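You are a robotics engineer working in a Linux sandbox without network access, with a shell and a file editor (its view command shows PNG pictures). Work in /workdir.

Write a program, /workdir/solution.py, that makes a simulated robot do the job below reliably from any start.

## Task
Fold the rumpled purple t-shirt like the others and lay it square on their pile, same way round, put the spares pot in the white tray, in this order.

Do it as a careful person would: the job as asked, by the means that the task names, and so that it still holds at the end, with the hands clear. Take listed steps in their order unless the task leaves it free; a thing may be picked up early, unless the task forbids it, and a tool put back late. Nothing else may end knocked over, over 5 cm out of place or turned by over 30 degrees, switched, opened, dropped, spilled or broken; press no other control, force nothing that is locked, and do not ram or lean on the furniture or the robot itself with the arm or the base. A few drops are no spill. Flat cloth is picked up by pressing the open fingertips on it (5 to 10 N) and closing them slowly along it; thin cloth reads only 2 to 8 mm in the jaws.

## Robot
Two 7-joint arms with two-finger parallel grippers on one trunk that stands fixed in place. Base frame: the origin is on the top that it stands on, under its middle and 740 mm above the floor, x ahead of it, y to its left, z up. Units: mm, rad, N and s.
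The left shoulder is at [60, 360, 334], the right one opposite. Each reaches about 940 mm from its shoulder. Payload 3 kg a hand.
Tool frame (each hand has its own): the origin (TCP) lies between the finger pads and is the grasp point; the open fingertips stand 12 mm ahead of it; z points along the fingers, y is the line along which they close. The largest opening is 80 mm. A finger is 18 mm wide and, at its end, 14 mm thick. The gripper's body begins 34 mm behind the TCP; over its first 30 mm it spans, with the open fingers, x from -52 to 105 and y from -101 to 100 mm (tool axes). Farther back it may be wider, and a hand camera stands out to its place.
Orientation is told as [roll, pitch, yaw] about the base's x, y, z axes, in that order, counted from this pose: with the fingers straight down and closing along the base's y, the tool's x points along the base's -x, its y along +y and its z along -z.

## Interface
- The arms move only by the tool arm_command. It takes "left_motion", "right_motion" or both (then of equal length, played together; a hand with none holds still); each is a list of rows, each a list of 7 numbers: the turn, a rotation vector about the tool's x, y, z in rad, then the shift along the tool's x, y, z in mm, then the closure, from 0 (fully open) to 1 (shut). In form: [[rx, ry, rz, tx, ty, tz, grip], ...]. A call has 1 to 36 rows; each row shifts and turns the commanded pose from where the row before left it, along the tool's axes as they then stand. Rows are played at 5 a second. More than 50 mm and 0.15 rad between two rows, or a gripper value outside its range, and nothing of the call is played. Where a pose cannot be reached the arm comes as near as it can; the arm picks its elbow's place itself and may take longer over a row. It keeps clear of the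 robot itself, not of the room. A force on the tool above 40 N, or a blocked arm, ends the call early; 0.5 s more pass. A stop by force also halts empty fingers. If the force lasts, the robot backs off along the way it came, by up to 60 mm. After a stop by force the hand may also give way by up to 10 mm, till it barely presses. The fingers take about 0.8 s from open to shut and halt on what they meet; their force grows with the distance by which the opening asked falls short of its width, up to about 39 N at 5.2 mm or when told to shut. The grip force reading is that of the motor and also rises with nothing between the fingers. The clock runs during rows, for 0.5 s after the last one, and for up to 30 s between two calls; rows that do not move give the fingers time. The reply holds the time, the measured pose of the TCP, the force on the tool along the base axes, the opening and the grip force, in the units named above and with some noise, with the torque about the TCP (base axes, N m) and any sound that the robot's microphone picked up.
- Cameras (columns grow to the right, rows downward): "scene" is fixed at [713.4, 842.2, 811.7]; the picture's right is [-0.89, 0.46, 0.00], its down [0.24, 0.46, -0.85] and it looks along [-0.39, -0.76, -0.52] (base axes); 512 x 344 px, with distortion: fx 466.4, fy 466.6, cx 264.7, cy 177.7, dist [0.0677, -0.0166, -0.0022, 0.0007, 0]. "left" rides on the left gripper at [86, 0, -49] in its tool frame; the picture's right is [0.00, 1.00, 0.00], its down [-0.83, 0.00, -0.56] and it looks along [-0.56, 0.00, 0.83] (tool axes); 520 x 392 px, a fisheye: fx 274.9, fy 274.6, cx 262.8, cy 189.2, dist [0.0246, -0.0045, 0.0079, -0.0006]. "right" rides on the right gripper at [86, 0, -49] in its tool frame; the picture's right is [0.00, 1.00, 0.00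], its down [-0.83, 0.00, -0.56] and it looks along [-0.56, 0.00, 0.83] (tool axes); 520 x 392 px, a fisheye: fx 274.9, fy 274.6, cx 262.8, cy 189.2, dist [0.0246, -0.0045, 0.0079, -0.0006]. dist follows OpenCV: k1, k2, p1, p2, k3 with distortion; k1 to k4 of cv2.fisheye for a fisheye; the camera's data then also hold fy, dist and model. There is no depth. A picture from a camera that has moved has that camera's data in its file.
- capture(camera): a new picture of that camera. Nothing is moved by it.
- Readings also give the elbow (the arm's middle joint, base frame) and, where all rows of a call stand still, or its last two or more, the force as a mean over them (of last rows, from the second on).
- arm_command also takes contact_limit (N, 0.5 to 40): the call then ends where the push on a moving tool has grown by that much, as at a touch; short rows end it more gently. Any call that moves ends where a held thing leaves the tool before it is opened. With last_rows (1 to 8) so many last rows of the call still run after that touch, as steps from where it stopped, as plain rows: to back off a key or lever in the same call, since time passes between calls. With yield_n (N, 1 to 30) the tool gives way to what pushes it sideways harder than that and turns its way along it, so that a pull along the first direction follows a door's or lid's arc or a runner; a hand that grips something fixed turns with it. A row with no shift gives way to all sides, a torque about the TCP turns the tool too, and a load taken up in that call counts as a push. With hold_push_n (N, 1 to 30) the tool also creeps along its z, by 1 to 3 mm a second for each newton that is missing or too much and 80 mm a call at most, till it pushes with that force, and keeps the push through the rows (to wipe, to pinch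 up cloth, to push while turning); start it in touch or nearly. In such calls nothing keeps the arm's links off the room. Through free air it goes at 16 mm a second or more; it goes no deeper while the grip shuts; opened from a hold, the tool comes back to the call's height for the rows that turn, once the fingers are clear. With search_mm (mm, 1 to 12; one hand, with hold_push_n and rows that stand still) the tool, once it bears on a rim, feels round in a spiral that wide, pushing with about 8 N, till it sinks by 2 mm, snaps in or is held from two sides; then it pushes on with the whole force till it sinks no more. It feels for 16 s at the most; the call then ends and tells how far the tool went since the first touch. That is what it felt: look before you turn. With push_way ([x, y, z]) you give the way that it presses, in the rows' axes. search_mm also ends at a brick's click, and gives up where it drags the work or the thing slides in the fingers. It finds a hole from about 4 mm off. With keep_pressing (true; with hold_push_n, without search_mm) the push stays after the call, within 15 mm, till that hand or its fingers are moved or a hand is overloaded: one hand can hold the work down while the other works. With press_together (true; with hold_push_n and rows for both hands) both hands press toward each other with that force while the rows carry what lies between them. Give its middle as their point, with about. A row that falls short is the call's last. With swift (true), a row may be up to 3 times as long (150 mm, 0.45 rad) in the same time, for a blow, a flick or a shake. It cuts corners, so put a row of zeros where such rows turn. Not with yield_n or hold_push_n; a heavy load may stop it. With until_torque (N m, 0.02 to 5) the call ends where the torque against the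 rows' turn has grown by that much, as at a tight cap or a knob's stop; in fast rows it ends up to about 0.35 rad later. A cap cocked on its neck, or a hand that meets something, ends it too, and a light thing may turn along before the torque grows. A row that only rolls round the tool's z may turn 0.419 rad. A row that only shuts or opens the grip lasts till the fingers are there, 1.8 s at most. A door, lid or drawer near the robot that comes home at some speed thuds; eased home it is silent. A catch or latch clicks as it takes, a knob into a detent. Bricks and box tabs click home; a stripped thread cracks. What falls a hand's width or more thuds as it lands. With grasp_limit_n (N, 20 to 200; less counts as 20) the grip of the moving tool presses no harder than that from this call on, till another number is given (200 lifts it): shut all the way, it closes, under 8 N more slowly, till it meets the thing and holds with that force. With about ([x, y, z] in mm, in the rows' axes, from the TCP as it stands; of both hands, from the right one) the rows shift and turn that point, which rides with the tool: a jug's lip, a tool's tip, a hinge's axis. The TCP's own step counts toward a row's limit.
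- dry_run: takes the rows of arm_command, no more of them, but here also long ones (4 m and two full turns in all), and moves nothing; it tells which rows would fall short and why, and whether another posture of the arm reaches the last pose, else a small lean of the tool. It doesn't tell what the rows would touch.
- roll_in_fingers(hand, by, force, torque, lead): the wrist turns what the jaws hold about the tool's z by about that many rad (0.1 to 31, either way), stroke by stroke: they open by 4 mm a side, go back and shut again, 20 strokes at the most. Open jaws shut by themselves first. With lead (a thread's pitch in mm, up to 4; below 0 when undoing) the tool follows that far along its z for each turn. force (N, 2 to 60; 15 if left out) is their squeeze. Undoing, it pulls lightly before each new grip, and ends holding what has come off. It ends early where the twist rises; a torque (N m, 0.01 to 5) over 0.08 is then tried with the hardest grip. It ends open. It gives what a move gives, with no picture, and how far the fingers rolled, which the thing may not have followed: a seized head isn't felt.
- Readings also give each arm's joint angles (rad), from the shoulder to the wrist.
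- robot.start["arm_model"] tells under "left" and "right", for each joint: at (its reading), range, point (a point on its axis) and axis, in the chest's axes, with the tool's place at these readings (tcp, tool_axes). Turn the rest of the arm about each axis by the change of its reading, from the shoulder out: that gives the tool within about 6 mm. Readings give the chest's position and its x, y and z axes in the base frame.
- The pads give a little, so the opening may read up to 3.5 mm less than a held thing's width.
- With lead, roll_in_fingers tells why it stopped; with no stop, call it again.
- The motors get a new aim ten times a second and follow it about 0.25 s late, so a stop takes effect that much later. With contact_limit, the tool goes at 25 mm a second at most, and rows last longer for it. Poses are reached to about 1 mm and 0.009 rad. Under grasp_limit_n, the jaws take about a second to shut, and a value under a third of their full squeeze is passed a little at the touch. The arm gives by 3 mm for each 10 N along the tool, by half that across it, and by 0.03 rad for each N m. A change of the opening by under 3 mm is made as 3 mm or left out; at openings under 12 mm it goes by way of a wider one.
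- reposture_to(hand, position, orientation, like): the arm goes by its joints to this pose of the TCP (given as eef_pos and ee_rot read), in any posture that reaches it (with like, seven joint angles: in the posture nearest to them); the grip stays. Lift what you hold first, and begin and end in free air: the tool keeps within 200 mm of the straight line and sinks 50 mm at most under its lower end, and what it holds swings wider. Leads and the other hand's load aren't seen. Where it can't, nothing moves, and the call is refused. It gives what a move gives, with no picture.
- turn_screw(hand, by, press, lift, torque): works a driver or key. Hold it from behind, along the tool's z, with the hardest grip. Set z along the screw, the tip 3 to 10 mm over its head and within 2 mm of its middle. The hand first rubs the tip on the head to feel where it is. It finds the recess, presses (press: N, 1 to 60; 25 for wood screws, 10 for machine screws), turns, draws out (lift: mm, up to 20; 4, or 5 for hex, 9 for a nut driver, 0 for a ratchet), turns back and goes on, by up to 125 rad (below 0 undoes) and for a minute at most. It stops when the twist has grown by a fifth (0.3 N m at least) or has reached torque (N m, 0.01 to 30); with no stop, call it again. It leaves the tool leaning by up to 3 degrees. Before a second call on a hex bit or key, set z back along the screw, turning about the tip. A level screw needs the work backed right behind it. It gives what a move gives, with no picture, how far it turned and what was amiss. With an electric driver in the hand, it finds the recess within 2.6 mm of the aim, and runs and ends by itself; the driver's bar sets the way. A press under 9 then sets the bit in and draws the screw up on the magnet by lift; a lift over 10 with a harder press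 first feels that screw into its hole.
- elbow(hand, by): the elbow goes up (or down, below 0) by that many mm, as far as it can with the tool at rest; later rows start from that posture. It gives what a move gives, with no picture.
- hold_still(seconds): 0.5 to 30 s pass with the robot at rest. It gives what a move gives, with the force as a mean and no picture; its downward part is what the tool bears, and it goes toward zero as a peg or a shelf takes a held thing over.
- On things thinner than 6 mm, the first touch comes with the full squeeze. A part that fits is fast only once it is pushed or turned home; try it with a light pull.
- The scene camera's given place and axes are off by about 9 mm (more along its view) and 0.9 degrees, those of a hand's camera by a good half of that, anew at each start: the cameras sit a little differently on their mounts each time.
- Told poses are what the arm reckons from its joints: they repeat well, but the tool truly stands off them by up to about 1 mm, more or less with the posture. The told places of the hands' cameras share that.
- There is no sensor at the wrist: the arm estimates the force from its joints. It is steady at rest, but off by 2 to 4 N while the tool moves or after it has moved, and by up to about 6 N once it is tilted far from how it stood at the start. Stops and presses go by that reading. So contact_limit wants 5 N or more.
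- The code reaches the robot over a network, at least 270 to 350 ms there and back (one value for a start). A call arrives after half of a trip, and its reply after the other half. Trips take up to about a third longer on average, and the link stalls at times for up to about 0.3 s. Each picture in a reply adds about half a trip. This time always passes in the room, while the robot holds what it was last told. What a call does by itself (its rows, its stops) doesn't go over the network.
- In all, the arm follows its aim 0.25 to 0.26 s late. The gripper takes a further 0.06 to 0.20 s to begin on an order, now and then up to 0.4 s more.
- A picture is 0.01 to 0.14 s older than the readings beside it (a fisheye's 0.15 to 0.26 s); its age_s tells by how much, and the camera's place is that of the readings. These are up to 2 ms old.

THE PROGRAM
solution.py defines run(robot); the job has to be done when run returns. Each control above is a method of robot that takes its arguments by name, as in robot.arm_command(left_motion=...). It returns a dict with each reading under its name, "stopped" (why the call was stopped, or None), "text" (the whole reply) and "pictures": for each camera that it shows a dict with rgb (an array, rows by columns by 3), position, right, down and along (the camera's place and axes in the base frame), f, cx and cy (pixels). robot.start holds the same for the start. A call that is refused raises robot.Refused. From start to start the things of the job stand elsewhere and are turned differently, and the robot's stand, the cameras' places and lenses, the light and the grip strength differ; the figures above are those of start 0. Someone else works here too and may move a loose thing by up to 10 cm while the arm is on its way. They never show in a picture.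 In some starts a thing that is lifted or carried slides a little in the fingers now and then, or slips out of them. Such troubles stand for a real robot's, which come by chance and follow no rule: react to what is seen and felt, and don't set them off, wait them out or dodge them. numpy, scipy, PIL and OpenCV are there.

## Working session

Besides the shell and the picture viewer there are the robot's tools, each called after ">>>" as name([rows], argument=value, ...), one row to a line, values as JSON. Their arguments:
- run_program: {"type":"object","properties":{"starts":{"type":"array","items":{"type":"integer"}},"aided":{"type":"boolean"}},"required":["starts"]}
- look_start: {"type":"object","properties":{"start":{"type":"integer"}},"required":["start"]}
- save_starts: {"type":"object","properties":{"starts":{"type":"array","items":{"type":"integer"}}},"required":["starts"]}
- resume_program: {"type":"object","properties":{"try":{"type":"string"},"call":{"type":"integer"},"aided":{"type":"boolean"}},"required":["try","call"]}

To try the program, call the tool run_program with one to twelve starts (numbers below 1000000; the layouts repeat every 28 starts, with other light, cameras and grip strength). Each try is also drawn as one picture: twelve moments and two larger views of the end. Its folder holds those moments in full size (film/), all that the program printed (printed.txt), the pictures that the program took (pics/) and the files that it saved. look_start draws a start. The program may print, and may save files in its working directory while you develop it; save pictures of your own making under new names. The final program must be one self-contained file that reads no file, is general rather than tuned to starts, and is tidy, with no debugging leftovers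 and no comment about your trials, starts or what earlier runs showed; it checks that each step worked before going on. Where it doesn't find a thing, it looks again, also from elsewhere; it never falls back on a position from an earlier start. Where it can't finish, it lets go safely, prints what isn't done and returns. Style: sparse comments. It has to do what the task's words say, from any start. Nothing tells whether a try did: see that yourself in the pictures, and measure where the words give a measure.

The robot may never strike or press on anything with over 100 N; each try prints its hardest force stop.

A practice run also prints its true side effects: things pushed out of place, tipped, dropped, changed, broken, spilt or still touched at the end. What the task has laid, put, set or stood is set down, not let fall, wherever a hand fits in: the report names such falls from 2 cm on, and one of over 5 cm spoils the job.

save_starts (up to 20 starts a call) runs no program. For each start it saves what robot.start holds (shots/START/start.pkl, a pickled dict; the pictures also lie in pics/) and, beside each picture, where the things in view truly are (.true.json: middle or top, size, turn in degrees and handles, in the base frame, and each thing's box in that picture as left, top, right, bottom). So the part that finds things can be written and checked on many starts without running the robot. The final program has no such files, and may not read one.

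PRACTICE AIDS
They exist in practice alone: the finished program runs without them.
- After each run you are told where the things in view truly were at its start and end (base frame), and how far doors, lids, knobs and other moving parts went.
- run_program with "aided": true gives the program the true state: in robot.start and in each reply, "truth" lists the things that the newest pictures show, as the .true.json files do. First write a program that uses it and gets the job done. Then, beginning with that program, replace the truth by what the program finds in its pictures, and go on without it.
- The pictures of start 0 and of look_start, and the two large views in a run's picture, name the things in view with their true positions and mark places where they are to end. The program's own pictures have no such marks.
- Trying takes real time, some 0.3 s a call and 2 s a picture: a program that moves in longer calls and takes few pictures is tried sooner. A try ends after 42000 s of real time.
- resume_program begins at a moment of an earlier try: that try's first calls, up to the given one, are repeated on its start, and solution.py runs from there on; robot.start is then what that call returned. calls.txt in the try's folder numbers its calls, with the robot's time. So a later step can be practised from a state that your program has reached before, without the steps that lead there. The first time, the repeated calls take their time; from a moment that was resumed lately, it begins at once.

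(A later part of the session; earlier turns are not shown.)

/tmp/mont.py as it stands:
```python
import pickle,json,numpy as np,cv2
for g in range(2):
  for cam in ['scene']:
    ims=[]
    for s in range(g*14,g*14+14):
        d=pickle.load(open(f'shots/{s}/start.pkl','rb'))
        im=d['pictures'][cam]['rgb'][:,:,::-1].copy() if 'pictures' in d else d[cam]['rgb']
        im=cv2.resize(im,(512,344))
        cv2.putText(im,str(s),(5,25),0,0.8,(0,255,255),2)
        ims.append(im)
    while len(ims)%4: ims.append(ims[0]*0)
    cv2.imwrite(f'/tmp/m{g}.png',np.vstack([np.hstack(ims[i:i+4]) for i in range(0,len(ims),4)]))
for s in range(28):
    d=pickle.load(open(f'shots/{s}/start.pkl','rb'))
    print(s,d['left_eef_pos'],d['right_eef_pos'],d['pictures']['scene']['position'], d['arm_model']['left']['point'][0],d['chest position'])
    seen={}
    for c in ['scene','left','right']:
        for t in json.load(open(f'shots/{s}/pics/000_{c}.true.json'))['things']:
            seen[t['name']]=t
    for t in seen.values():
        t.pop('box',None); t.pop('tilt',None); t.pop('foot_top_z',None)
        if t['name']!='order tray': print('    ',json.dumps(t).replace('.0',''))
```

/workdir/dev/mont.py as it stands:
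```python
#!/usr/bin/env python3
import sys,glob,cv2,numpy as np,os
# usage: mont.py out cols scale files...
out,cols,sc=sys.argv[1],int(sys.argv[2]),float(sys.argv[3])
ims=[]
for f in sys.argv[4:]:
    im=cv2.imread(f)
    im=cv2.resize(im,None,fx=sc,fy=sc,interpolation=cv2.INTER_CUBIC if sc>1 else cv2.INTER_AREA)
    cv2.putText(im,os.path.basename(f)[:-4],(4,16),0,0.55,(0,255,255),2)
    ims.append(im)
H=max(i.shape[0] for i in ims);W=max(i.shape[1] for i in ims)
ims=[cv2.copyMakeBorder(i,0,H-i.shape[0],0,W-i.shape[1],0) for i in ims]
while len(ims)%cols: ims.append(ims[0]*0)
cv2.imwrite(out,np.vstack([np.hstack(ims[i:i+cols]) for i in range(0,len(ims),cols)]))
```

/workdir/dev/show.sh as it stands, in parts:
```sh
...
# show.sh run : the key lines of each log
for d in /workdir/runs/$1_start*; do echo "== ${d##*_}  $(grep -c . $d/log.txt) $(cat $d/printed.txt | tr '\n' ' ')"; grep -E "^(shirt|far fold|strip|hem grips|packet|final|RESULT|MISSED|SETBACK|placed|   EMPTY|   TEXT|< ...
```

View /workdir/runs/033_start21/film.png

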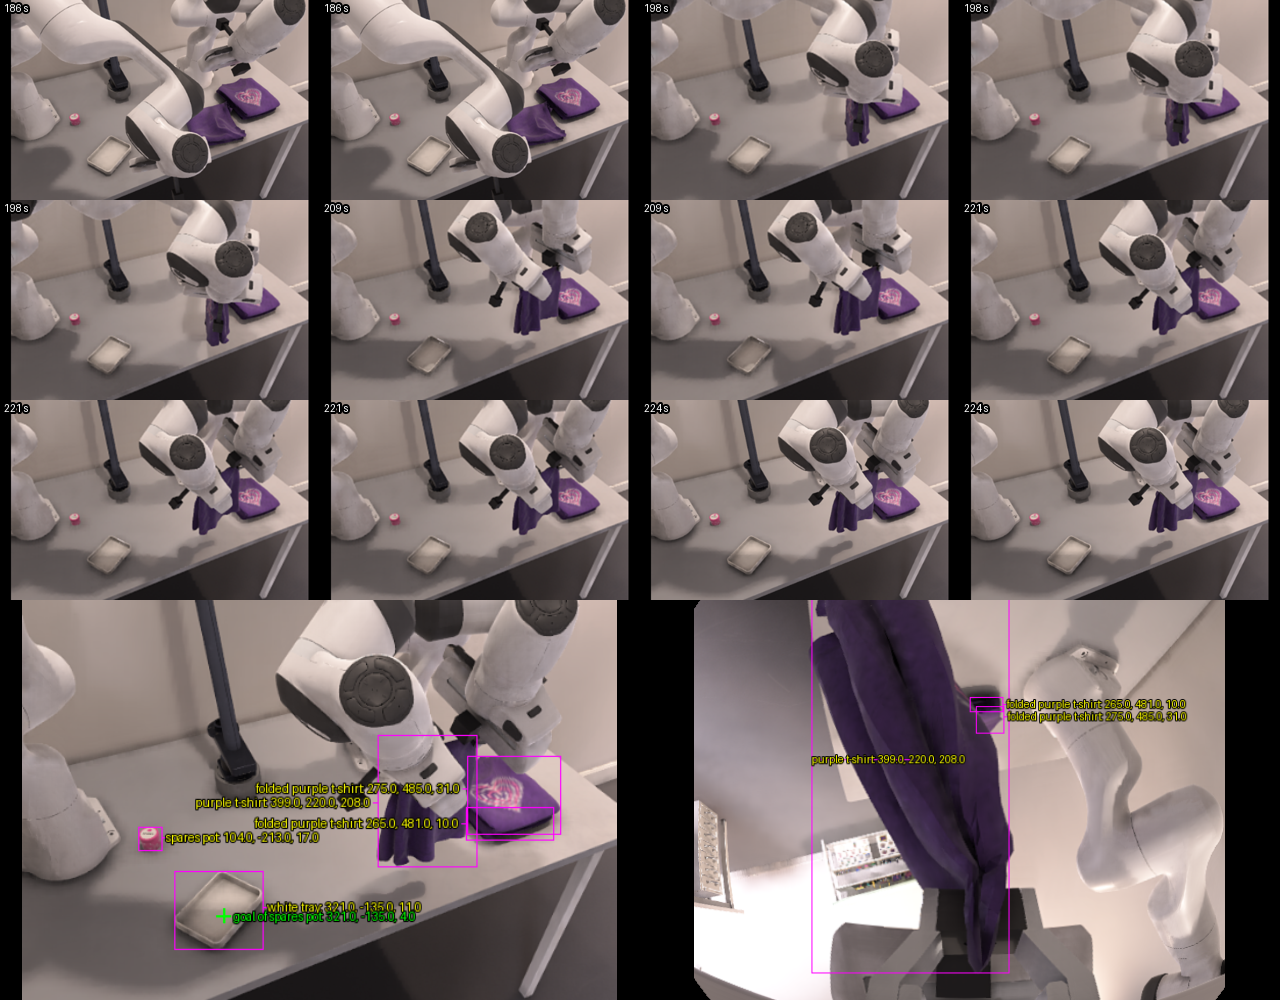

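```bash
cd /workdir; python3 dev/fin.py 029 21 3; sed -n '/STEP fold_in_half/,/STEP pot/p' runs/029_start21/log.txt | cut -c1-260 | sed -e 's/np.float64//g'; grep -v MEAS runs/033_start21/log.txt | cut -c1-200 | head -20
```

```text
STEP fold_in_half
  l settle t=138.4 [405.8, 164.1, 341.2] q [0.3, -0.1, 0.1, 2.1, 0.2, 1.7, 0.3] dev 0.12 None
   look left [([[364.0, -48.0, 21.0], [242.0, -47.0, 7.0], [388.0, 286.0, 6.0], [294.0, 284.0, 20.0]], [368.0, 355.0, 2.0], [[455.0, 337.0, 7.0], [262.0, 341.0, 13.0], [199.0, -23.0, 12.0], [398.0, -52.0, 13.0]], 35.0)]
strip [305.73, 2.31] 80.97 hem -40.91 -60.63 top 370.83 sides [(-100, 100), (-95, 97), (-92, 97), (-87, 93), (-85, 94), (-94, 96), (-97, 96)]
hem grips {'right': (-72.683480463988), 'left': (79.05430857054185)} {'left': (-28.095152481518305), 'right': (-44.32753584346966)}
  r settle t=142.3 [226.9, -29.5, 109.8] q [0.8, -0.0, 0.3, 2.8, -0.4, 0.3, 1.6] dev 0.28 None
  l settle t=146.9 [519.2, -57.7, 169.3] q [-0.1, 0.9, 1.0, 1.5, -0.5, 1.4, -2.3] dev 0.03 None
  l n=4 t=148.5 [379.0, -37.9, 69.9] off [-0.4, -0.06, -0.1] w 45.5 F [-0.5, 1.7, 0.7] q [-0.2, 0.9, 1.0, 2.1, -0.5, 1.0, -2.1]
  r n=4 t=148.5 [227.0, -30.0, 70.7] off [0.01, 0.06, 0.7] w 42.9 F [-1.2, 0.7, 0.6] q [0.8, 0.1, 0.2, 2.8, -0.7, 0.2, 1.8]
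  l n=9 t=157.2 [380.6, -38.3, 18.8] off [1.2, -0.46, 3.3] w 7.0 F [-2.3, 2.1, 10.3] q [-0.1, 1.0, 0.9, 2.0, -0.6, 0.9, -2.1]
  r n=9 t=157.2 [227.5, -29.4, 17.0] off [0.51, 0.66, 1.5] w 3.7 F [0.2, -0.2, 5.4] q [1.2, 0.4, -0.2, 2.7, -0.9, 0.1, 2.0]
  l n=11 t=161.0 [435.0, 310.4, 48.0] off [0.08, -1.22, 0.0] w 5.9 F [-2.9, 2.9, 1.4] q [-0.9, 0.7, 0.9, 2.3, -0.6, 1.2, -2.7]
  r n=11 t=161.0 [287.4, 351.3, 48.1] off [-0.21, -0.16, 0.1] w 3.3 F [-2.2, -0.7, 0.4] q [1.2, 0.9, 0.1, 1.5, -0.3, 0.5, 1.7]
  l n=2 t=163.4 [436.8, 322.0, 90.1] off [0.21, -0.11, 0.1] w 43.7 F [-1.7, 1.5, 0.9] q [-1.0, 0.6, 1.0, 2.3, -0.5, 1.2, -2.7]
  r n=2 t=163.4 [290.0, 362.7, 90.0] off [0.57, -0.21, 0.0] w 43.7 F [-2.4, -0.7, 0.1] q [1.2, 0.9, 0.1, 1.5, -0.3, 0.5, 1.7]
  l n=4 t=166.5 [566.6, 322.2, 139.9] off [0.01, 0.09, -0.1] w 43.7 F [-2.7, 0.5, 0.2] q [-0.5, 0.6, 0.6, 1.8, -0.3, 1.5, -3.0]
  r n=4 t=166.5 [319.1, 362.8, 105.5] off [-0.33, -0.11, 0.5] w 43.7 F [-2.1, -1.6, -0.1] q [1.1, 0.8, 0.1, 1.5, -0.3, 0.6, 1.6]
  l n=9 t=169.9 [585.3, 276.7, 139.8] off [-1.29, -0.69, -0.2] w 43.7 F [-2.8, 3.1, -1.3] q [-0.4, 0.7, 0.6, 1.7, -0.3, 1.5, -2.9]
  r n=9 t=169.9 [339.9, -22.0, 140.4] off [0.47, 0.61, 0.4] w 43.7 F [-2.9, -0.3, -0.7] q [0.6, 0.0, 0.3, 2.8, 0.1, 0.1, 1.0]
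STEP lay_on_pile
  r settle t=176.4 [522.7, -12.8, 170.0] q [0.5, 0.6, 0.1, 1.7, 0.3, 1.4, -2.6] dev 0.07 None
  r n=1 t=177.7 [522.7, -12.8, 170.1] off [-0.3, -0.19, 0.1] w 55.5 F [-0.2, 0.8, 0.9] q [0.5, 0.6, 0.1, 1.7, 0.3, 1.4, -2.6]
  l settle t=182.3 [387.0, 482.7, 310.9] q [-0.3, -0.2, 0.0, 2.3, -0.1, 1.6, -0.2] dev 0.04 None
  l n=1 t=183.3 [387.1, 482.8, 311.1] off [-0.66, 0.05, -0.19] w 47.7 F [-0.8, 1.9, 1.5] q [-0.3, -0.2, 0.0, 2.3, -0.1, 1.6, -0.2]
   look left [([[430.0, 364.0, 2.0], [310.0, 383.0, 22.0], [385.0, 288.0, 5.0], [292.0, 283.0, 18.0]], [365.0, 357.0, 2.0], [[454.0, 345.0, 17.0], [270.0, 388.0, 17.0], [250.0, 199.0, 26.0], [417.0, 166.0, 30.0]], 45.0)]
   pile [293.85, 482.85] None
  l settle t=186.1 [405.4, 227.1, 341.2] q [0.3, -0.2, 0.0, 2.2, 0.2, 1.7, 0.2] dev 0.01 None
   look left [([[430.0, 364.0, 2.0], [310.0, 383.0, 22.0], [385.0, 288.0, 5.0], [292.0, 283.0, 18.0]], [365.0, 357.0, 2.0], [[454.0, 345.0, 17.0], [270.0, 388.0, 17.0], [250.0, 199.0, 26.0], [417.0, 166.0, 30.0]], 45.0)]
packet [347.51, 275.57] fold -99.64 -108.84 length 224.9 sides [(-91, 92), (-90, 94), (-93, 95), (-97, 96), (-96, 99)]
  l settle t=189.0 [302.9, 197.6, 140.1] q [0.5, -0.3, 0.0, 2.9, 0.2, 0.7, 0.3] dev 0.04 None
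  l n=6 t=191.2 [262.8, 197.1, 79.9] off [-0.4, -0.09, -0.1] w 54.8 F [0.0, 0.4, 0.7] q [0.6, -0.1, 0.1, 3.0, 0.3, 0.5, 0.2]
  r n=6 t=191.2 [404.8, 175.0, 80.3] off [0.07, 0.29, 0.3] w 55.5 F [0.3, 0.6, 1.0] q [0.7, 0.8, 0.2, 1.6, 0.4, 1.2, -2.4]
  l n=9 t=194.9 [263.4, 197.8, 21.3] off [0.2, 0.61, 4.8] w 8.1 F [-1.6, 3.8, 19.8] q [0.6, 0.2, 0.1, 2.9, 0.4, 0.2, 0.1]
  r n=9 t=194.9 [405.5, 176.2, 22.0] off [0.77, 1.49, 5.5] w 8.1 F [-0.6, 1.1, 10.7] q [0.7, 0.9, 0.2, 1.5, 0.4, 1.1, -2.4]
  l n=14 t=198.5 [388.3, 333.0, 306.6] off [-0.95, 0.77, -0.3] w 7.0 F [-1.3, -1.2, -1.0] q [0.6, -0.5, -0.5, 2.5, -0.1, 1.4, -1.1]
  r n=14 t=198.5 [426.1, 193.1, 306.8] off [-0.24, -0.7, -0.1] w 7.8 F [-1.0, -0.6, 0.7] q [0.7, 0.3, 0.1, 1.8, 0.8, 1.1, -1.3]
  l n=9 t=201.9 [186.0, 546.0, 270.3] off [0.68, 0.66, -0.1] w 7.0 F [-3.0, 2.5, 0.6] q [0.3, -0.4, -0.8, 2.6, -0.5, 1.9, -1.7]
  r n=9 t=201.9 [189.4, 401.3, 270.3] off [-0.07, -0.79, -0.1] w 7.4 F [-0.1, 0.9, -1.0] q [1.0, 0.7, 0.4, 1.6, 1.3, 0.8, -0.8]
  l n=8 t=205.1 [367.1, 558.1, 71.8] off [-0.11, 0.56, 0.44] w 7.0 F [-1.9, 2.7, 1.2] q [0.3, 0.4, -0.8, 2.4, 0.1, 1.0, -2.1]
  r n=8 t=205.1 [371.1, 414.1, 71.6] off [-0.26, -0.19, 0.24] w 7.4 F [-1.3, 0.7, 0.9] q [1.0, 1.2, 0.2, 1.0, 1.0, 0.8, -1.1]
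  l n=9 t=208.3 [439.9, 524.4, 219.8] off [-0.35, 0.33, -0.2] w 35.9 F [-4.6, 1.5, 0.0] q [0.5, 0.2, -0.9, 2.2, -0.1, 1.4, -1.6]
  r n=9 t=208.3 [438.4, 203.4, 220.0] off [-1.12, -0.51, 0.0] w 35.5 F [-1.7, 0.7, 0.0] q [0.7, 0.5, 0.2, 1.8, 1.2, 0.9, -1.3]
STEP check_pile
  r settle t=211.3 [405.3, -252.0, 331.3] q [0.3, -0.2, -0.0, 2.3, 0.1, 1.7, 0.2] dev 0.04 None
  r n=1 t=212.6 [405.3, -252.0, 331.2] off [-0.6, 0.61, -0.09] w 47.4 F [-0.8, 0.9, 0.3] q [0.3, -0.2, -0.0, 2.3, 0.1, 1.7, 0.2]
  l settle t=215.4 [387.7, 486.7, 321.9] q [-0.3, -0.2, -0.0, 2.3, -0.2, 1.6, -0.2] dev 0.01 None
  l n=1 t=217.0 [387.8, 486.6, 321.7] off [-0.4, 0.33, 0.41] w 48.1 F [-2.9, 0.6, -0.2] q [-0.3, -0.2, -0.0, 2.3, -0.2, 1.6, -0.2]
   look left [([[200.0, 408.0, 46.0], [193.0, 519.0, 51.0], [243.0, 453.0, 63.0], [257.0, 512.0, 59.0]], [185.0, 455.0, 43.0], [[392.0, 403.0, 66.0], [380.0, 570.0, 69.0], [204.0, 573.0, 52.0], [205.0, 367.0, 49.0]], 86.0)]
   skew 0.24
final [288.56, 473.42] [1.0, 0.04] 220.26 205.36 from [279.33, 484.39]
RESULT done folding the shirt on to the pile
  r settle t=218.7 [405.3, -252.0, 331.2] q [0.3, -0.2, -0.0, 2.3, 0.1, 1.7, 0.2] dev 0.04 None
   look right [([[200.0, 408.0, 46.0], [193.0, 519.0, 51.0], [243.0, 453.0, 63.0], [257.0, 512.0, 59.0]], [185.0, 455.0, 43.0], [[392.0, 403.0, 66.0], [380.0, 570.0, 69.0], [204.0, 573.0, 52.0], [205.0, 367.0, 49.0]], 86.0)]
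   tray 0.76 [324.0, -144.0]
  r settle t=221.1 [405.3, -252.0, 331.2] q [0.3, -0.2, -0.0, 2.3, 0.1, 1.7, 0.2] dev 0.04 None
   look right [([[200.0, 408.0, 46.0], [193.0, 519.0, 51.0], [243.0, 453.0, 63.0], [257.0, 512.0, 59.0]], [185.0, 455.0, 43.0], [[392.0, 403.0, 66.0], [380.0, 570.0, 69.0], [204.0, 573.0, 52.0], [205.0, 367.0, 49.0]], 86.0)]
  r settle t=223.8 [368.2, -144.4, 241.1] q [0.4, -0.1, 0.1, 2.4, 0.3, 1.4, 0.3] dev 0.1 None
   look right [([[200.0, 408.0, 46.0], [193.0, 519.0, 51.0], [243.0, 453.0, 63.0], [257.0, 512.0, 59.0]], [185.0, 455.0, 43.0], [[392.0, 403.0, 66.0], [380.0, 570.0, 69.0], [204.0, 573.0, 52.0], [205.0, 367.0, 49.0]], 86.0)]
   tray 0.82 [322.0, -142.0]
STEP pot [105.28, -213.08] [322.0, -142.0] 62.26 -219.42
survey edge 473.0 pile [279.33, 484.39] [1.0, 0.03] side 387.39 end 387.39 pot None mount {'left': [1.5161096715031774, -0.2504732683006172, -1.0790430345910673, -0.0019842328816453243, -0.00303192777
  l settle t=188.8 [300.7, 188.5, 139.8] q [0.6, -0.2, 0.0, 2.9, -0.0, 0.8, 0.5] dev 0.02 None
  l n=6 t=191.0 [261.1, 188.6, 80.2] off [-0.54, 0.15, 0.2] w 47.7 F [-0.5, 0.3, 0.4] q [0.6, -0.1, 0.1, 3.0, 0.0, 0.5, 0.5]
  r n=6 t=191.0 [404.2, 166.1, 80.3] off [0.34, 0.25, 0.3] w 49.6 F [0.0, -0.1, 0.4] q [0.7, 0.7, 0.2, 1.7, 0.5, 1.0, -2.5]
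  l n=12 t=194.3 [266.3, 207.9, 21.3] off [1.2, -2.27, 3.8] w 6.7 F [-2.9, -3.5, 14.7] q [0.6, 0.2, 0.0, 2.9, -0.0, 0.3, 0.5]
  r n=12 t=194.3 [408.1, 187.5, 21.3] off [0.79, -0.07, 3.8] w 8.1 F [-1.3, -2.3, 7.6] q [0.7, 0.9, 0.2, 1.6, 0.5, 1.0, -2.5]
  l n=13 t=197.7 [350.6, 261.4, 284.9] off [-0.42, 0.1, -0.1] w 5.9 F [-2.1, -0.2, 0.5] q [0.3, -0.6, 0.0, 2.7, -0.0, 1.2, -0.2]
  r n=13 t=197.7 [469.6, 178.0, 285.0] off [0.62, -0.7, 0.0] w 7.8 F [-1.4, 0.3, -1.0] q [0.7, 0.5, 0.1, 1.5, 0.6, 1.3, -2.0]
  l n=11 t=201.2 [380.8, 299.2, 299.7] off [-0.57, -0.35, -0.3] w 5.9 F [-2.1, -0.8, -0.5] q [0.4, -0.6, -0.1, 2.7, -0.3, 1.2, -0.9]
  r n=11 t=201.2 [419.1, 160.1, 300.3] off [0.47, -0.35, 0.3] w 7.8 F [-2.2, 0.2, -1.0] q [0.8, 0.2, 0.1, 2.1, 0.8, 0.7, -1.5]
  l n=7 t=203.8 [380.7, 299.0, 299.7] off [-0.67, -0.55, -0.3] w 5.9 F [-0.9, -0.7, -0.1] q [0.4, -0.7, -0.2, 2.8, -0.2, 1.0, -1.0]
  r n=7 t=203.8 [419.2, 160.1, 300.3] off [0.57, -0.35, 0.3] w 7.8 F [-2.1, 0.0, -0.8] q [0.8, 0.2, 0.1, 2.1, 0.8, 0.7, -1.5]
  l n=7 t=206.5 [380.8, 298.9, 299.7] off [-0.57, -0.65, -0.3] w 5.9 F [-0.8, -0.9, 0.1] q [0.4, -0.7, -0.2, 2.8, -0.2, 1.0, -1.0]
  r n=7 t=206.5 [419.6, 160.0, 300.1] off [0.97, -0.45, 0.1] w 7.8 F [-3.8, 1.0, -0.3] q [0.7, 0.2, 0.2, 2.1, 1.1, 0.7, -1.8]
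  l n=7 t=209.2 [380.7, 299.3, 299.9] off [-0.67, -0.25, -0.1] w 5.9 F [-3.5, -1.0, 0.4] q [0.4, -0.6, -0.1, 2.7, -0.3, 1.2, -0.9]
  r n=7 t=209.2 [419.4, 159.5, 300.4] off [0.77, -0.95, 0.4] w 7.8 F [-3.0, 1.0, 0.0] q [0.8, 0.2, 0.1, 2.1, 0.8, 0.7, -1.5]
  l n=12 t=212.8 [381.2, 299.2, 299.9] off [-0.17, -0.35, -0.1] w 4.8 F [-2.1, 0.7, 0.1] q [0.4, -0.0, -0.3, 2.2, 0.1, 1.8, -1.3]
  r n=12 t=212.8 [419.2, 160.0, 300.7] off [0.57, -0.45, 0.7] w 7.4 F [-0.9, 0.4, -0.3] q [0.6, 0.5, 0.1, 1.6, 0.9, 1.6, -1.1]
  l n=10 t=216.1 [379.5, 303.3, 300.4] off [-0.83, -0.11, 0.4] w 4.8 F [-0.5, -2.9, 1.0] q [0.4, -0.4, -0.2, 2.5, -0.1, 1.4, -1.1]
  r n=10 t=216.1 [419.9, 156.2, 300.4] off [0.23, -0.39, 0.4] w 7.4 F [-2.4, 2.3, 0.2] q [0.7, 0.3, 0.1, 1.9, 0.8, 1.1, -1.3]
```

View /tmp/m.png

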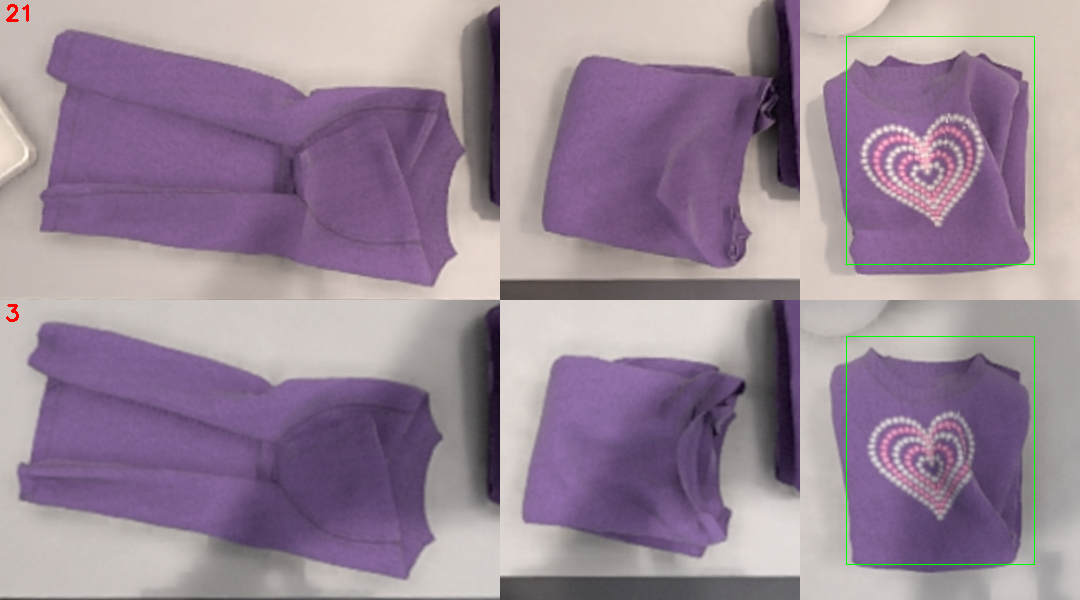

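```bash
cd /workdir; ls runs | tr '\n' ' '; for f in dev/e{7,8,9,10,11,12,13,14}.py; do echo "=== $f"; cut -c1-170 $f | head -48; done
```

```text
002_start1 004_start0 005_start0 006_start10 006_start14 006_start2 006_start21 006_start23 006_start24 006_start27 006_start4 007_start0 007_start10 007_start2 007_start4 008_start0 009_start0 010_start3 011_start3 012_start3 013_start0 013_start3 013_start5 013_start6 013_start8 013_start9 014_start3 015_start3 016_start3 017_start3 018_start3 019_start3 020_start3 021_start0 021_start14 021_start16 021_start2 021_start20 021_start21 021_start22 021_start23 021_start25 021_start27 021_start4 021_start7 022_start0 022_start12 022_start13 022_start14 022_start16 022_start20 022_start22 022_start23 022_start25 022_start27 022_start4 022_start7 023_start13 024_start14 024_start16 024_start21 024_start3 025_start14 025_start16 025_start21 025_start3 026_start14 026_start16 026_start21 026_start25 026_start3 026_start4 027_start14 027_start4 028_start14 028_start16 028_start21 028_start25 028_start3 028_start4 029_start14 029_start21 029_start24 029_start27 029_start3 029_start4 030_start21 031_start21 032_start21 033_start21 === dev/e7.py

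def side(az, lean):
    return Rot.from_euler("z", az, degrees=True).as_matrix() @ tool(90, 0, lean)


def run(robot):
    g = Rig(robot)
    t = [x for x in robot.start["truth"] if x["name"] == "purple t-shirt"][0]
    c, s = np.array(t["centre"][:2]), np.array(t["own_corners"][3][:2])
    a = np.arctan2(*(s - c)[::-1]) - np.arctan2(-123, 4)
    p = s + np.array([[np.cos(a), -np.sin(a)], [np.sin(a), np.cos(a)]]) @ [10, 7]
    B = c[1] < -60
    yc = -130 if B else 165
    if g.cmd["right"][0][0] < 250:
        g.move("right", [400, -680, 350], tool(0, 10))
    g.play(chain2(g, [{"right": ([540, -420, 320], tool(20, 15))}, {"right": ([560, -330, 280], tool(90, 20, 30)), "left": ([*p, 120], tool(-90 + np.degrees(a)), 0.4)}]))
    g.play({"left": chain(g, "left", [([*p, 24],), ([*p, 12], None, None, 2), (None, None, 1.0, 4)])})
    g.play(chain2(g, [{"left": ([*p, 150],)}, {"left": ([390, 40, 660], tool(-90, 0, -30)), "right": ([520, -230, 210], side(25, 56))}]))
    g.shot("right")
    p = np.array(g.truth["own_corners"][1]) + [0, 0, 16]
    g.move("right", p + [0, -90, 0], tool(90, 0, 90))
    g.shot("right")
    p = np.array(g.truth["own_corners"][1]) + [0, 0, 16]
    g.play({"right": chain(g, "right", [(p, None, None, 3), (None, None, 1.0, 2)])})
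    D = np.linalg.norm(g.cmd["left"][0] - g.cmd["right"][0]) - 8
    log("D", D)
    ways = []
    m0 = (g.cmd["left"][0] + g.cmd["right"][0]) / 2
    yr = -140 if B else -100
    A = d2r(75)
    m1 = np.array([430, yr + D / 2 * np.sin(A), 330 + D / 2 * np.cos(A)])
    for s in np.linspace(0, 1, 5)[1:]:
        m = m0 + (m1 - m0) * s
        e = np.array([0, np.sin(A * s), np.cos(A * s)]) * D / 2
        ways.append({"left": (m + e, tool(-90, 30 * s, -30 * (1 - s))), "right": (m - e, tool(90, 30 * s, 90 * (1 - s)))})
    g.play(chain2(g, ways))
    g.shot("right")
    sh = lambda h, d: g.cmd[h][0] + d
    g.play(chain2(g, [{h: (sh(h, [0, 0, -60]),) for h in HANDS}, {h: (sh(h, [-150, 0, -190]),) for h in HANDS},
                      {"right": ([220, yr, 80], tool(90, 25)), "left": ([230, yr + 220, 130], tool(-90, 30))}], step=40))
    g.play({"left": chain(g, "left", [(None, None, 0.4, 2), (sh("left", [60, 0, 100]),), g.look_pose([370, yr + 190, 420]) + (0.4,)])})
    g.shot("left")
    q = np.array(g.truth["own_corners"][2])[:2]
    u = np.array(g.truth["centre"])[:2] - q
    q = q + 12 * u / np.linalg.norm(u)
    g.play({"left": chain(g, "left", [([*q, 100], tool(-90)), ([*q, 24],), ([*q, 12], None, None, 2), (None, None, 1.0, 4)])})
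    yl, yr = yc + 140, yc - 195
    def both(x, z, dx=0, dz=77, t=30):
=== dev/e8.py

def run(robot):
    g = Rig(robot)
    g.grip["left"] = 0.4
    yc = 165
    q = np.array([412.0, 129.0])
    g.play({"left": chain(g, "left", [([*q, 100], tool(-90)), ([*q, 40],), ([*q, 22], None, None, 2), ([*q, 16], None, None, 2), ([*q, 12.3], None, None, 2)])})
    g.play({"left": chain(g, "left", [(None, None, 0.7, 1), (None, None, 1.0, 1)])})
    yl, yr = yc + 140, yc - 195
    def both(x, z, dx=0, dz=77, t=30):
        return {"left": ([x + dx, yl, z + dz], tool(-90, t)), "right": ([x, yr, z], tool(90, t))}
    g.play(chain2(g, [{"left": ([*q, 120],)}, both(450, 470)]))
    g.shot("left"); g.shot("scene")
    xf = 250
    g.play(chain2(g, [both(560, 440), both(560, 150)]))
    g.shot("scene")
    g.play(chain2(g, [both(xf - 5, 150), both(xf - 10, 85, -5)], step=35))
    g.shot("scene")
    g.play(chain2(g, [both(xf + 15, 65, 35, 65, 25), both(xf + 45, 45, 60, 40, 20), both(xf + 58, 25, 77, 0, 15)], step=20))
    g.shot("scene")
    g.play(chain2(g, [{"left": (None, None, 0.55), "right": (None, None, 0.55), "n": 2}, {h: (g.cmd[h][0] + [10, 0, 90],) for h in HANDS},
                      {"left": g.look_pose([380, yc, 420]), "right": ([450, yc - 450, 300],)}]))
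    g.shot("left"); g.shot("scene")
=== dev/e9.py


def side(az, lean):
    return Rot.from_euler("z", az, degrees=True).as_matrix() @ tool(90, 0, lean)


def down(p, z=12.3):
    return [([*p, 40],), ([*p, 21], None, None, 2), ([*p, z], None, None, 3)]


def pinch(g, goals, z=12.3):
    ways = [{h: ([*p, 40],) for h, p in goals.items()}, {**{h: ([*p, 21],) for h, p in goals.items()}, "n": 2}, {**{h: ([*p, z],) for h, p in goals.items()}, "n": 3}, {**
    paths = chain2(g, ways)
    g.play({h: paths[h] for h in goals})


def stage1(g, robot):
    t = [x for x in robot.start["truth"] if x["name"] == "purple t-shirt"][0]
    c, s = np.array(t["centre"][:2]), np.array(t["own_corners"][3][:2])
    a = np.arctan2(*(s - c)[::-1]) - np.arctan2(-123, 4)
    p = s + np.array([[np.cos(a), -np.sin(a)], [np.sin(a), np.cos(a)]]) @ [10, 7]
    B = c[1] < -60
    if g.cmd["right"][0][0] < 250:
        g.move("right", [400, -680, 350], tool(0, 10))
    g.play(chain2(g, [{"right": ([540, -420, 320], tool(20, 15))}, {"right": ([560, -330, 280], tool(90, 20, 30)), "left": ([*p, 120], tool(-90 + np.degrees(a)), 0.4)}]))
    pinch(g, {"left": p})
    g.play(chain2(g, [{"left": ([*p, 150],)}, {"left": ([390, 40, 660], tool(-90, 0, -30)), "right": ([520, -230, 210], side(25, 56))}]))
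    g.shot("right")
    p = np.array(g.truth["own_corners"][1]) + [0, 0, 16]
    g.move("right", p + [0, -90, 0], tool(90, 0, 90))
    g.shot("right")
    p = np.array(g.truth["own_corners"][1]) + [0, 0, 16]
    g.play({"right": chain(g, "right", [(p, None, None, 3), (None, None, 1.0, 2)])})
    D = np.linalg.norm(g.cmd["left"][0] - g.cmd["right"][0]) - 8
    ways = []
    m0 = (g.cmd["left"][0] + g.cmd["right"][0]) / 2
    yr = -140 if B else -100
    A = d2r(75)
    m1 = np.array([430, yr + D / 2 * np.sin(A), 330 + D / 2 * np.cos(A)])
    for s in np.linspace(0, 1, 5)[1:]:
        m = m0 + (m1 - m0) * s
        e = np.array([0, np.sin(A * s), np.cos(A * s)]) * D / 2
        ways.append({"left": (m + e, tool(-90, 30 * s, -30 * (1 - s))), "right": (m - e, tool(90, 30 * s, 90 * (1 - s)))})
    g.play(chain2(g, ways))
    sh = lambda h, d: g.cmd[h][0] + d
    g.play(chain2(g, [{h: (sh(h, [0, 0, -60]),) for h in HANDS}, {h: (sh(h, [-150, 0, -190]),) for h in HANDS},
                      {"right": ([220, yr, 80], tool(90, 25)), "left": ([230, yr + 220, 130], tool(-90, 30))}], step=40))
    g.play({"left": chain(g, "left", [(None, None, 0.4, 1), (sh("left", [60, 0, 100]),), g.look_pose([370, yr + 190, 420]) + (0.4,)])})
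=== dev/e10.py


def main(robot):
    g = Rig(robot)
    g.grip = {h: 0.4 for h in HANDS}
    g.shot("left")
    T = g.truth
    tip, hem, neck = (np.array(v) for v in (T["own_corners"][3], T["own_corners"][0], T["neck"]))
    d = (neck - hem)[:2]
    a = np.arctan2(d[1], d[0]) - np.arctan2(140, 411)
    U = np.array([np.cos(a), np.sin(a)]); V = np.array([U[1], -U[0]])
    at = lambda u, v: neck[:2] + u * U + v * V
    f = unit([-0.6, -0.8, 0])
    Q = aim(f, [0, 0, 1])
    P = tip + [0, 0, 14]
    hp = hem[:2] + 14 * U - 8 * V
    g.play(chain2(g, [{"left": ([600, 330, 200], tool(40, 20), 0.0), "right": ([*hp, 90], tool(90))}, {"left": ([600, 380, 0], aim([-.5, -.7, -.4], [0, 0, 1]))}, {"left":
    g.shot("left")
    g.play({"left": chain(g, "left", [(P + 3 * f, None, None, 5)])})
    g.shot("left")
    g.move("left", None, None, 1.0, 1)
    pinch(g, {"right": hp})
    e = at(-62, -30); r = at(-397, 45); fl = at(-62, 95); fr = at(-397, 85)
    ways = [{"left": ([545, P[1] - 5, -85], spun(Q, 20))},
            {"left": ([590, P[1] - 5, -20], spun(aim([-.5, -.85, -.1], [0, 0, 1]), 60))},
            {"left": ([570, P[1], 70], spun(aim([-.3, -.9, -.3], [0, 0, 1]), 110)), "right": ([*(hp - 3 * V), 28],)},
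            {"left": ([500, P[1] + 15, 125], tool(-90, 25, -50)), "right": ([*(hp - 15 * V), 42],)},
            {"left": ([*fl, 135], tool(-90, 10, -30)), "right": ([*fr, 50],)},
            {"left": ([*(fl + e) / 2, 110], tool(-90, 10, -15)), "right": ([*(fr + r) / 2, 42], tool(90, -8))},
            {"left": ([*e, 40], tool(-90, 5)), "right": ([*r, 26], tool(90, -15))}]
    g.play(chain2(g, ways[:4], step=35))
    g.shot("scene"); g.shot("left")
    g.play(chain2(g, ways[4:], step=30))
    look = g.look_pose([360, 165, 430])
    g.play(chain2(g, [{"left": (None, None, 0.6), "right": (None, None, 0.6), "n": 2}, {h: (g.cmd[h][0] + [10, 0, 90],) for h in HANDS},
                      {"left": look + (0.4,), "right": ([450, -250, 250], tool(90, 10), 0.4)}]))
    g.shot("left")
=== dev/e11.py


def far_flap(g):
    T = g.truth
    tip, hem, neck = (np.array(v) for v in (T["own_corners"][3], T["own_corners"][0], T["neck"]))
    d = (neck - hem)[:2]
    a = np.arctan2(d[1], d[0]) - np.arctan2(140, 411)
    U = np.array([np.cos(a), np.sin(a)]); V = np.array([U[1], -U[0]])
    at = lambda u, v: neck[:2] + u * U + v * V
    f = unit([-0.6, -0.8, 0])
    Q = aim(f, [0, 0, 1])
    P = tip + [0, 0, 14]
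    hp = hem[:2] + 14 * U - 8 * V
    g.play(chain2(g, [{"left": ([600, 330, 200], tool(40, 20), 0.0), "right": ([*hp, 90], tool(90))}, {"left": ([600, 380, 0], aim([-.5, -.7, -.4], [0, 0, 1]))}, {"left":
    g.play({"left": chain(g, "left", [(P + 3 * f, None, None, 5), (None, None, 1.0, 1)])})
    pinch(g, {"right": hp})
    L = -P[2] - 12
    u = (np.array([475 - P[2], P[1]]) - neck[:2]) @ U - 8
    log("u", u, "L", L)
    arc = lambda deg, dy: [474 + L * np.sin(d2r(deg)), P[1] + dy, -L * np.cos(d2r(deg))]
    e = at(u, -22); r = at(-397, 55); fl = at(u, 92); fr = at(-397, 92)
    ways = [{"left": (arc(40, 0), spun(Q, 25))},
            {"left": (arc(85, 0), spun(aim([-.5, -.85, -.1], [0, 0, 1]), 65))},
            {"left": (arc(130, 3), spun(aim([-.3, -.9, -.3], [0, 0, 1]), 110)), "right": ([*(hp - 3 * V), 24],)},
            {"left": (np.array(arc(170, 12)) + [0, 0, 10], tool(-90, 25, -50)), "right": ([*(hp - 15 * V), 36],)},
            {"left": ([*fl, 125], tool(-90, 10, -40)), "right": ([*fr, 44],)},
            {"left": ([*(fl + e) / 2, 108], tool(-90, 0, -35)), "right": ([*(fr + r) / 2, 40], tool(90, -8))},
            {"left": ([*e, 58], tool(-90, -5, -35)), "right": ([*r, 28], tool(90, -15))}]
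    g.play(chain2(g, ways, step=35))
    look = g.look_pose([360, 165, 430])
    g.play(chain2(g, [{"left": (None, None, 0.6), "right": (None, None, 0.6), "n": 1}, {h: (g.cmd[h][0] + [20, 0, 90],) for h in HANDS},
                      {"left": ([420, 230, 220], tool(-80, 20), 0.4), "right": ([450, -250, 250], tool(90, 10), 0.4)}, {"left": look}]))


def half(g):
    o = cloth_outline(g.shot("left"), 385, 8)
    neck = np.array(g.truth["neck"][:2])
    low = o[o[:, 1] < o[:, 1].min() + 60]
    U = unit(neck - (low.max(0) + low.min(0)) / 2); V = np.array([U[1], -U[0]])
    at = lambda u, v=0: neck + u * U + v * V
    mid = o[np.abs((o - neck) @ V) < 10]
    uh = ((mid - neck) @ U).min()
    yaw = np.degrees(np.arctan2(-U[0], U[1]))
    log("hem u", uh, "yaw", yaw)
    p = at(uh + 6)
    g.move("left", [*p, 80], tool(yaw))
    pinch(g, {"left": p})
    g.play({"left": chain(g, "left", [([*at(uh + 25), 55],), ([*at(uh + 90), 110], tool(yaw, 0, -10)), ([*at(uh + 190), 140], tool(yaw, 10, -20))])})
=== dev/e12.py


def far_flap(g):
    T = g.truth
    tip, hem, neck = (np.array(v) for v in (T["own_corners"][3], T["own_corners"][0], T["neck"]))
    d = (neck - hem)[:2]
    a = np.arctan2(d[1], d[0]) - np.arctan2(140, 411)
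    U = np.array([np.cos(a), np.sin(a)]); V = np.array([U[1], -U[0]])
    at = lambda u, v: neck[:2] + u * U + v * V
    f = unit([-0.6, -0.8, 0])
    Q = aim(f, [0, 0, 1])
    P = tip + [0, 0, 14]
    hp = hem[:2] + 14 * U - 8 * V
    g.play(chain2(g, [{"left": ([600, 330, 200], tool(40, 20), 0.0), "right": ([*hp, 90], tool(90))}, {"left": ([600, 380, 0], aim([-.5, -.7, -.4], [0, 0, 1]))}, {"left":
    g.play({"left": chain(g, "left", [(P + 3 * f, None, None, 5), (None, None, 1.0, 1)])})
    pinch(g, {"right": hp})
    L = -P[2] - 12
    u = (np.array([475 - P[2], P[1]]) - neck[:2]) @ U - 8
    arc = lambda deg, dy: [474 + L * np.sin(d2r(deg)), P[1] + dy, -L * np.cos(d2r(deg))]
    F = aim([-.31, -.85, -.42], [0, 0, 1]); u += 7
    e = at(u, -2); r = at(-397, 66); fl = at(u, 98); fr = at(-397, 100)
    ways = [{"left": (arc(40, 0), spun(Q, 25))},
            {"left": (arc(85, 0), spun(aim([-.5, -.85, -.1], [0, 0, 1]), 65))},
            {"left": (arc(130, 3), spun(aim([-.3, -.9, -.3], [0, 0, 1]), 110)), "right": ([*(hp - 3 * V), 24],)},
            {"left": (np.array(arc(170, 14)) + [0, 0, 10], spun(F, 155)), "right": ([*(hp - 15 * V), 34],)},
            {"left": ([*fl, 122], spun(F, 180)), "right": ([*fr, 40],)},
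            {"left": ([*(fl + e) / 2, 112], spun(F, 198)), "right": ([*(fr + r) / 2, 37], tool(90, -5))},
            {"left": ([*e, 82], spun(F, 215)), "right": ([*r, 28], tool(90, -10))}]
    g.play(chain2(g, ways, step=35))
    g.shot("left")
    g.play(chain2(g, [{"left": (None, None, 0.5), "right": (None, None, 0.4), "n": 1}, {"left": (g.cmd["left"][0] - 50 * F[:, 2],), "right": (g.cmd["right"][0] + [-15, 0,
                      {"left": ([440, 300, 220], spun(F, 170), 0.4), "right": ([400, -180, 200], tool(40, 10), 0.4)}]))
    settle(g, "left", *g.look_pose([360, 165, 430]))


def leaning(V, lean, tip=0.0):
    V3 = np.array([*V, 0.0])
    return Rot.from_rotvec(np.cross([0, 0, 1], V3) * d2r(lean)).as_matrix() @ aim([0, 0, -1], V3)


def half(g):
    o = cloth_outline(g.shot("left"), 385, 8)
    neck = np.array(g.truth["neck"][:2])
    low = o[o[:, 1] < o[:, 1].min() + 60]
    U = unit(neck - (low.max(0) + low.min(0)) / 2); V = np.array([U[1], -U[0]])
    at = lambda u, v=0: neck + u * U + v * V
    uv = np.stack([(o - neck) @ U, (o - neck) @ V], 1)
    uh = uv[np.abs(uv[:, 1]) < 10, 0].min()
=== dev/e13.py


def leaning(V, lean):
    V3 = np.array([*V, 0.0])
    return Rot.from_rotvec(np.cross([0, 0, 1], V3) * d2r(lean)).as_matrix() @ aim([0, 0, -1], V3)


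def pair(c, yaw, half, z, leanL, leanR, pitch):
    c = np.asarray(c, float)
    U = np.array([np.cos(d2r(yaw)), np.sin(d2r(yaw))]); V = np.array([U[1], -U[0]])
    P = Rot.from_rotvec(np.cross([0, 0, 1], [*U, 0]) * d2r(pitch)).as_matrix()
    return {"left": ([*(c - half * V), z], P @ leaning(-V, leanL)), "right": ([*(c + half * V), z], P @ leaning(V, leanR))}


def main(robot):
    g = Rig(robot)
    g.grip = {h: 0.3 for h in HANDS}
    o = cloth_outline(g.shot("left"), 385, 12)
    neck = np.array(g.truth["neck"][:2])
    U = unit([np.cos(d2r(81.5)), np.sin(d2r(81.5))]); V = np.array([U[1], -U[0]])
    uv = np.stack([(o - neck) @ U, (o - neck) @ V], 1)
    uf = uv[np.abs(uv[:, 1]) < 70, 0].min()
    near = uv[uv[:, 0] < uf + 50]
    vm = (near[:, 1].min() + near[:, 1].max()) / 2
    H = np.ptp(near[:, 1]) / 2 - 20
    log("fold u", uf, "vm", vm, "width", np.ptp(near[:, 1]))
    c = neck + (uf + 10) * U + vm * V
    yaw = 81.5
    w = pair(c, yaw, H, 90, -7, 35, 0)
    settle(g, "right", w["right"][0] + np.array([110, -110, 60]), w["right"][1])
    g.move("left", *w["left"], 0.3)
    g.play(chain2(g, [{h: (*w[h], 0.3) for h in HANDS}]))
    pinch(g, {h: np.array(w[h][0][:2]) for h in HANDS}, 14.5)
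    g.play(chain2(g, [pair(c + 8 * U, yaw, H, 50, -7, 35, 0), pair(c + 50 * U + [20, 0], 75, H, 150, -7, 35, 0), pair([400, 220], 55, H, 280, -3, 35, 5), pair([400, 260],
    g.shot("scene")
    g.play(chain2(g, [pair([330, 400], 0, H, 315, 0, 40, 35), pair([250, 485], 0, H, 305, 0, 40, 50), pair([175, 485], 0, H, 280, 0, 38, 60)]))
    g.shot("scene"); g.shot("left"); g.shot("right")
    g.play(chain2(g, [pair([175, 485], 0, H, 255, 0, 38, 60), pair([215, 485], 0, H, 230, 0, 38, 55), pair([290, 485], 0, H, 165, 0, 40, 45), pair([345, 485], 0, H, 110, 
    g.shot("scene"); g.shot("left"); g.shot("right")
    g.play(chain2(g, [{h: (None, None, 0.55) for h in HANDS} | {"n": 1}, pair([410, 485], 0, H, 115, 0, 45, 35), {"right": ([430, 200, 220],), "left": ([440, 520, 220], t
    settle(g, "right", [560, 20, 170], side(35, 56))
    settle(g, "left", *g.look_pose([350, 485, 400]))
    g.shot("left"); g.shot("right"); g.shot("scene")
=== dev/e14.py


def main(robot):
    import json
    g = Rig(robot)
    out = {}
    if g.cmd["right"][0][0] < 250:
        g.move("right", [400, -680, 350], tool(0, 10))
    for L, R in [(g.look_pose([370, 200, 470], -0.1), g.look_pose([370, -300, 480], -0.1)),
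                 (([470, 330, 330], tool(-80, 25, 10)), ([480, -300, 330], tool(80, 25, -5))),
                 (([500, 250, 300], tool(-165, 5)), ([500, -260, 300], tool(165, 5))),
                 (([440, 250, 180], tool(-140, 10)), ([440, -260, 180], tool(140, 10))),
                 (([420, 250, 200], tool(-70, 25)), ([440, -260, 200], tool(70, 25)))]:
        g.move2({"left": L, "right": R})
        for c in HANDS:
            for t in robot.capture(camera=c)["truth"]:
                out[t["name"] + str(t.get("centre", [0, 0, 0])[2])] = t
    json.dump(out, open("truth.json", "w"))
```

```bash
cd /workdir; ls runs/030_start21/pics runs/031_start21/pics | grep png | tr '\n' ' '; grep -hE "PEEK|n=12|n=9 " runs/030_start21/log.txt runs/031_start21/log.txt | cut -c1-220;  python3 dev/mont.py /tmp/m.png 3 0.9 $(ls runs/031_start21/pics/*.png | tail -n +3 | head -9)
```

```text
095_left.png 100_left.png 106_left.png 107_right.png 108_scene.png 110_scene.png 112_left.png 113_right.png 114_scene.png 121_left.png 096_left.png 101_left.png 106_left.png 107_right.png 109_left.png 111_scene.png 119_left.png   l n=9 t=200.1 [263.0, 198.3, 21.3] off [-0.07, 0.93, 4.8] w 7.8 F [0.0, 3.2, 20.7] q [0.6, 0.2, 0.1, 2.9, 0.5, 0.2, 0.1]
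  r n=9 t=200.1 [406.0, 176.5, 22.3] off [1.25, 1.64, 5.8] w 8.5 F [-0.4, 0.8, 10.6] q [0.7, 0.9, 0.2, 1.5, 0.4, 1.1, -2.4]
   PEEK [([[428.0, 200.0, 109.0], [411.0, 302.0, 106.0], [405.0, 225.0, 164.0], [390.0, 301.0, 180.0]], [386.0, 243.0, 103.0], [[454.0, 183.0, 127.0], [430.0, 352.0, 122.0], [382.0, 348.0, 285.0], [409.0, 170.0, 216.0]],
  l n=9 t=208.7 [188.8, 545.4, 259.4] off [-0.97, -0.06, 0.24] w 6.7 F [-2.4, 2.8, 0.2] q [0.3, -0.4, -0.9, 2.6, -0.5, 1.9, -1.7]
  r n=9 t=208.7 [194.0, 402.4, 258.9] off [-0.07, 0.34, -0.26] w 7.4 F [-0.3, 0.5, -0.2] q [1.0, 0.7, 0.4, 1.5, 1.3, 0.9, -0.9]
   PEEK [([[164.0, 405.0, 78.0], [180.0, 511.0, 71.0], [163.0, 434.0, 130.0], [175.0, 499.0, 135.0]], [147.0, 453.0, 76.0], [[195.0, 380.0, 95.0], [194.0, 561.0, 84.0], [156.0, 558.0, 118.0], [161.0, 370.0, 109.0]], 275.
   PEEK [([[198.0, 396.0, 46.0], [188.0, 512.0, 52.0], [239.0, 442.0, 51.0], [244.0, 505.0, 49.0]], [181.0, 452.0, 43.0], [[372.0, 401.0, 77.0], [359.0, 573.0, 68.0], [195.0, 572.0, 48.0], [208.0, 366.0, 41.0]], 89.0)]
  l n=9 t=216.1 [438.7, 524.4, 219.9] off [-1.51, 0.17, -0.1] w 35.9 F [-1.7, 2.2, 0.0] q [0.5, 0.1, -0.8, 2.2, -0.1, 1.4, -1.5]
  r n=9 t=216.1 [440.0, 204.3, 220.2] off [0.19, 0.22, 0.2] w 35.5 F [-2.1, 0.5, -0.2] q [0.7, 0.5, 0.2, 1.8, 1.1, 0.9, -1.3]
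  l n=12 t=199.4 [267.1, 207.7, 21.0] off [1.84, -2.49, 4.5] w 7.0 F [-2.6, -4.9, 15.6] q [0.6, 0.2, 0.0, 2.9, -0.0, 0.3, 0.5]
  r n=12 t=199.4 [408.8, 187.9, 21.0] off [1.85, 0.23, 4.5] w 7.8 F [-1.3, -4.0, 12.4] q [0.7, 0.9, 0.2, 1.6, 0.5, 1.0, -2.5]
   PEEK [([[430.0, 362.0, 2.0], [311.0, 385.0, 18.0], [386.0, 289.0, 5.0], [292.0, 282.0, 16.0]], [365.0, 356.0, 2.0], [[455.0, 344.0, 15.0], [269.0, 386.0, 8.0], [248.0, 215.0, 8.0], [421.0, 177.0, 15.0]], 37.0)]
   PEEK [([[428.0, 191.0, 103.0], [405.0, 297.0, 95.0], [407.0, 222.0, 143.0], [394.0, 295.0, 172.0]], [395.0, 233.0, 96.0], [[457.0, 179.0, 137.0], [412.0, 346.0, 108.0], [357.0, 312.0, 235.0], [423.0, 160.0, 137.0]], 3
  l n=9 t=208.1 [189.9, 553.3, 259.1] off [0.37, -0.16, -0.06] w 5.2 F [-2.9, 3.4, 2.4] q [0.1, -0.3, -0.7, 2.6, -0.5, 1.8, -1.8]
  r n=9 t=208.1 [194.5, 410.2, 259.4] off [0.67, 0.14, 0.24] w 7.4 F [-0.9, -0.6, 1.2] q [1.0, 0.7, 0.4, 1.5, 1.3, 0.9, -0.8]
   PEEK [([[169.0, 404.0, 71.0], [175.0, 517.0, 61.0], [171.0, 450.0, 107.0], [174.0, 510.0, 136.0]], [146.0, 458.0, 71.0], [[203.0, 391.0, 89.0], [186.0, 564.0, 72.0], [140.0, 567.0, 99.0], [158.0, 373.0, 101.0]], 272.0
  l n=9 t=219.7 [440.7, 524.5, 219.1] off [0.49, 0.27, -0.9] w 35.9 F [-1.8, 2.4, 0.4] q [0.3, 0.1, -0.6, 2.2, -0.1, 1.4, -1.5]
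  r n=9 t=219.7 [439.8, 204.2, 220.1] off [-0.01, 0.12, 0.1] w 36.3 F [-1.6, -0.8, 0.7] q [0.7, 0.5, 0.1, 1.8, 1.2, 1.0, -1.3]
```

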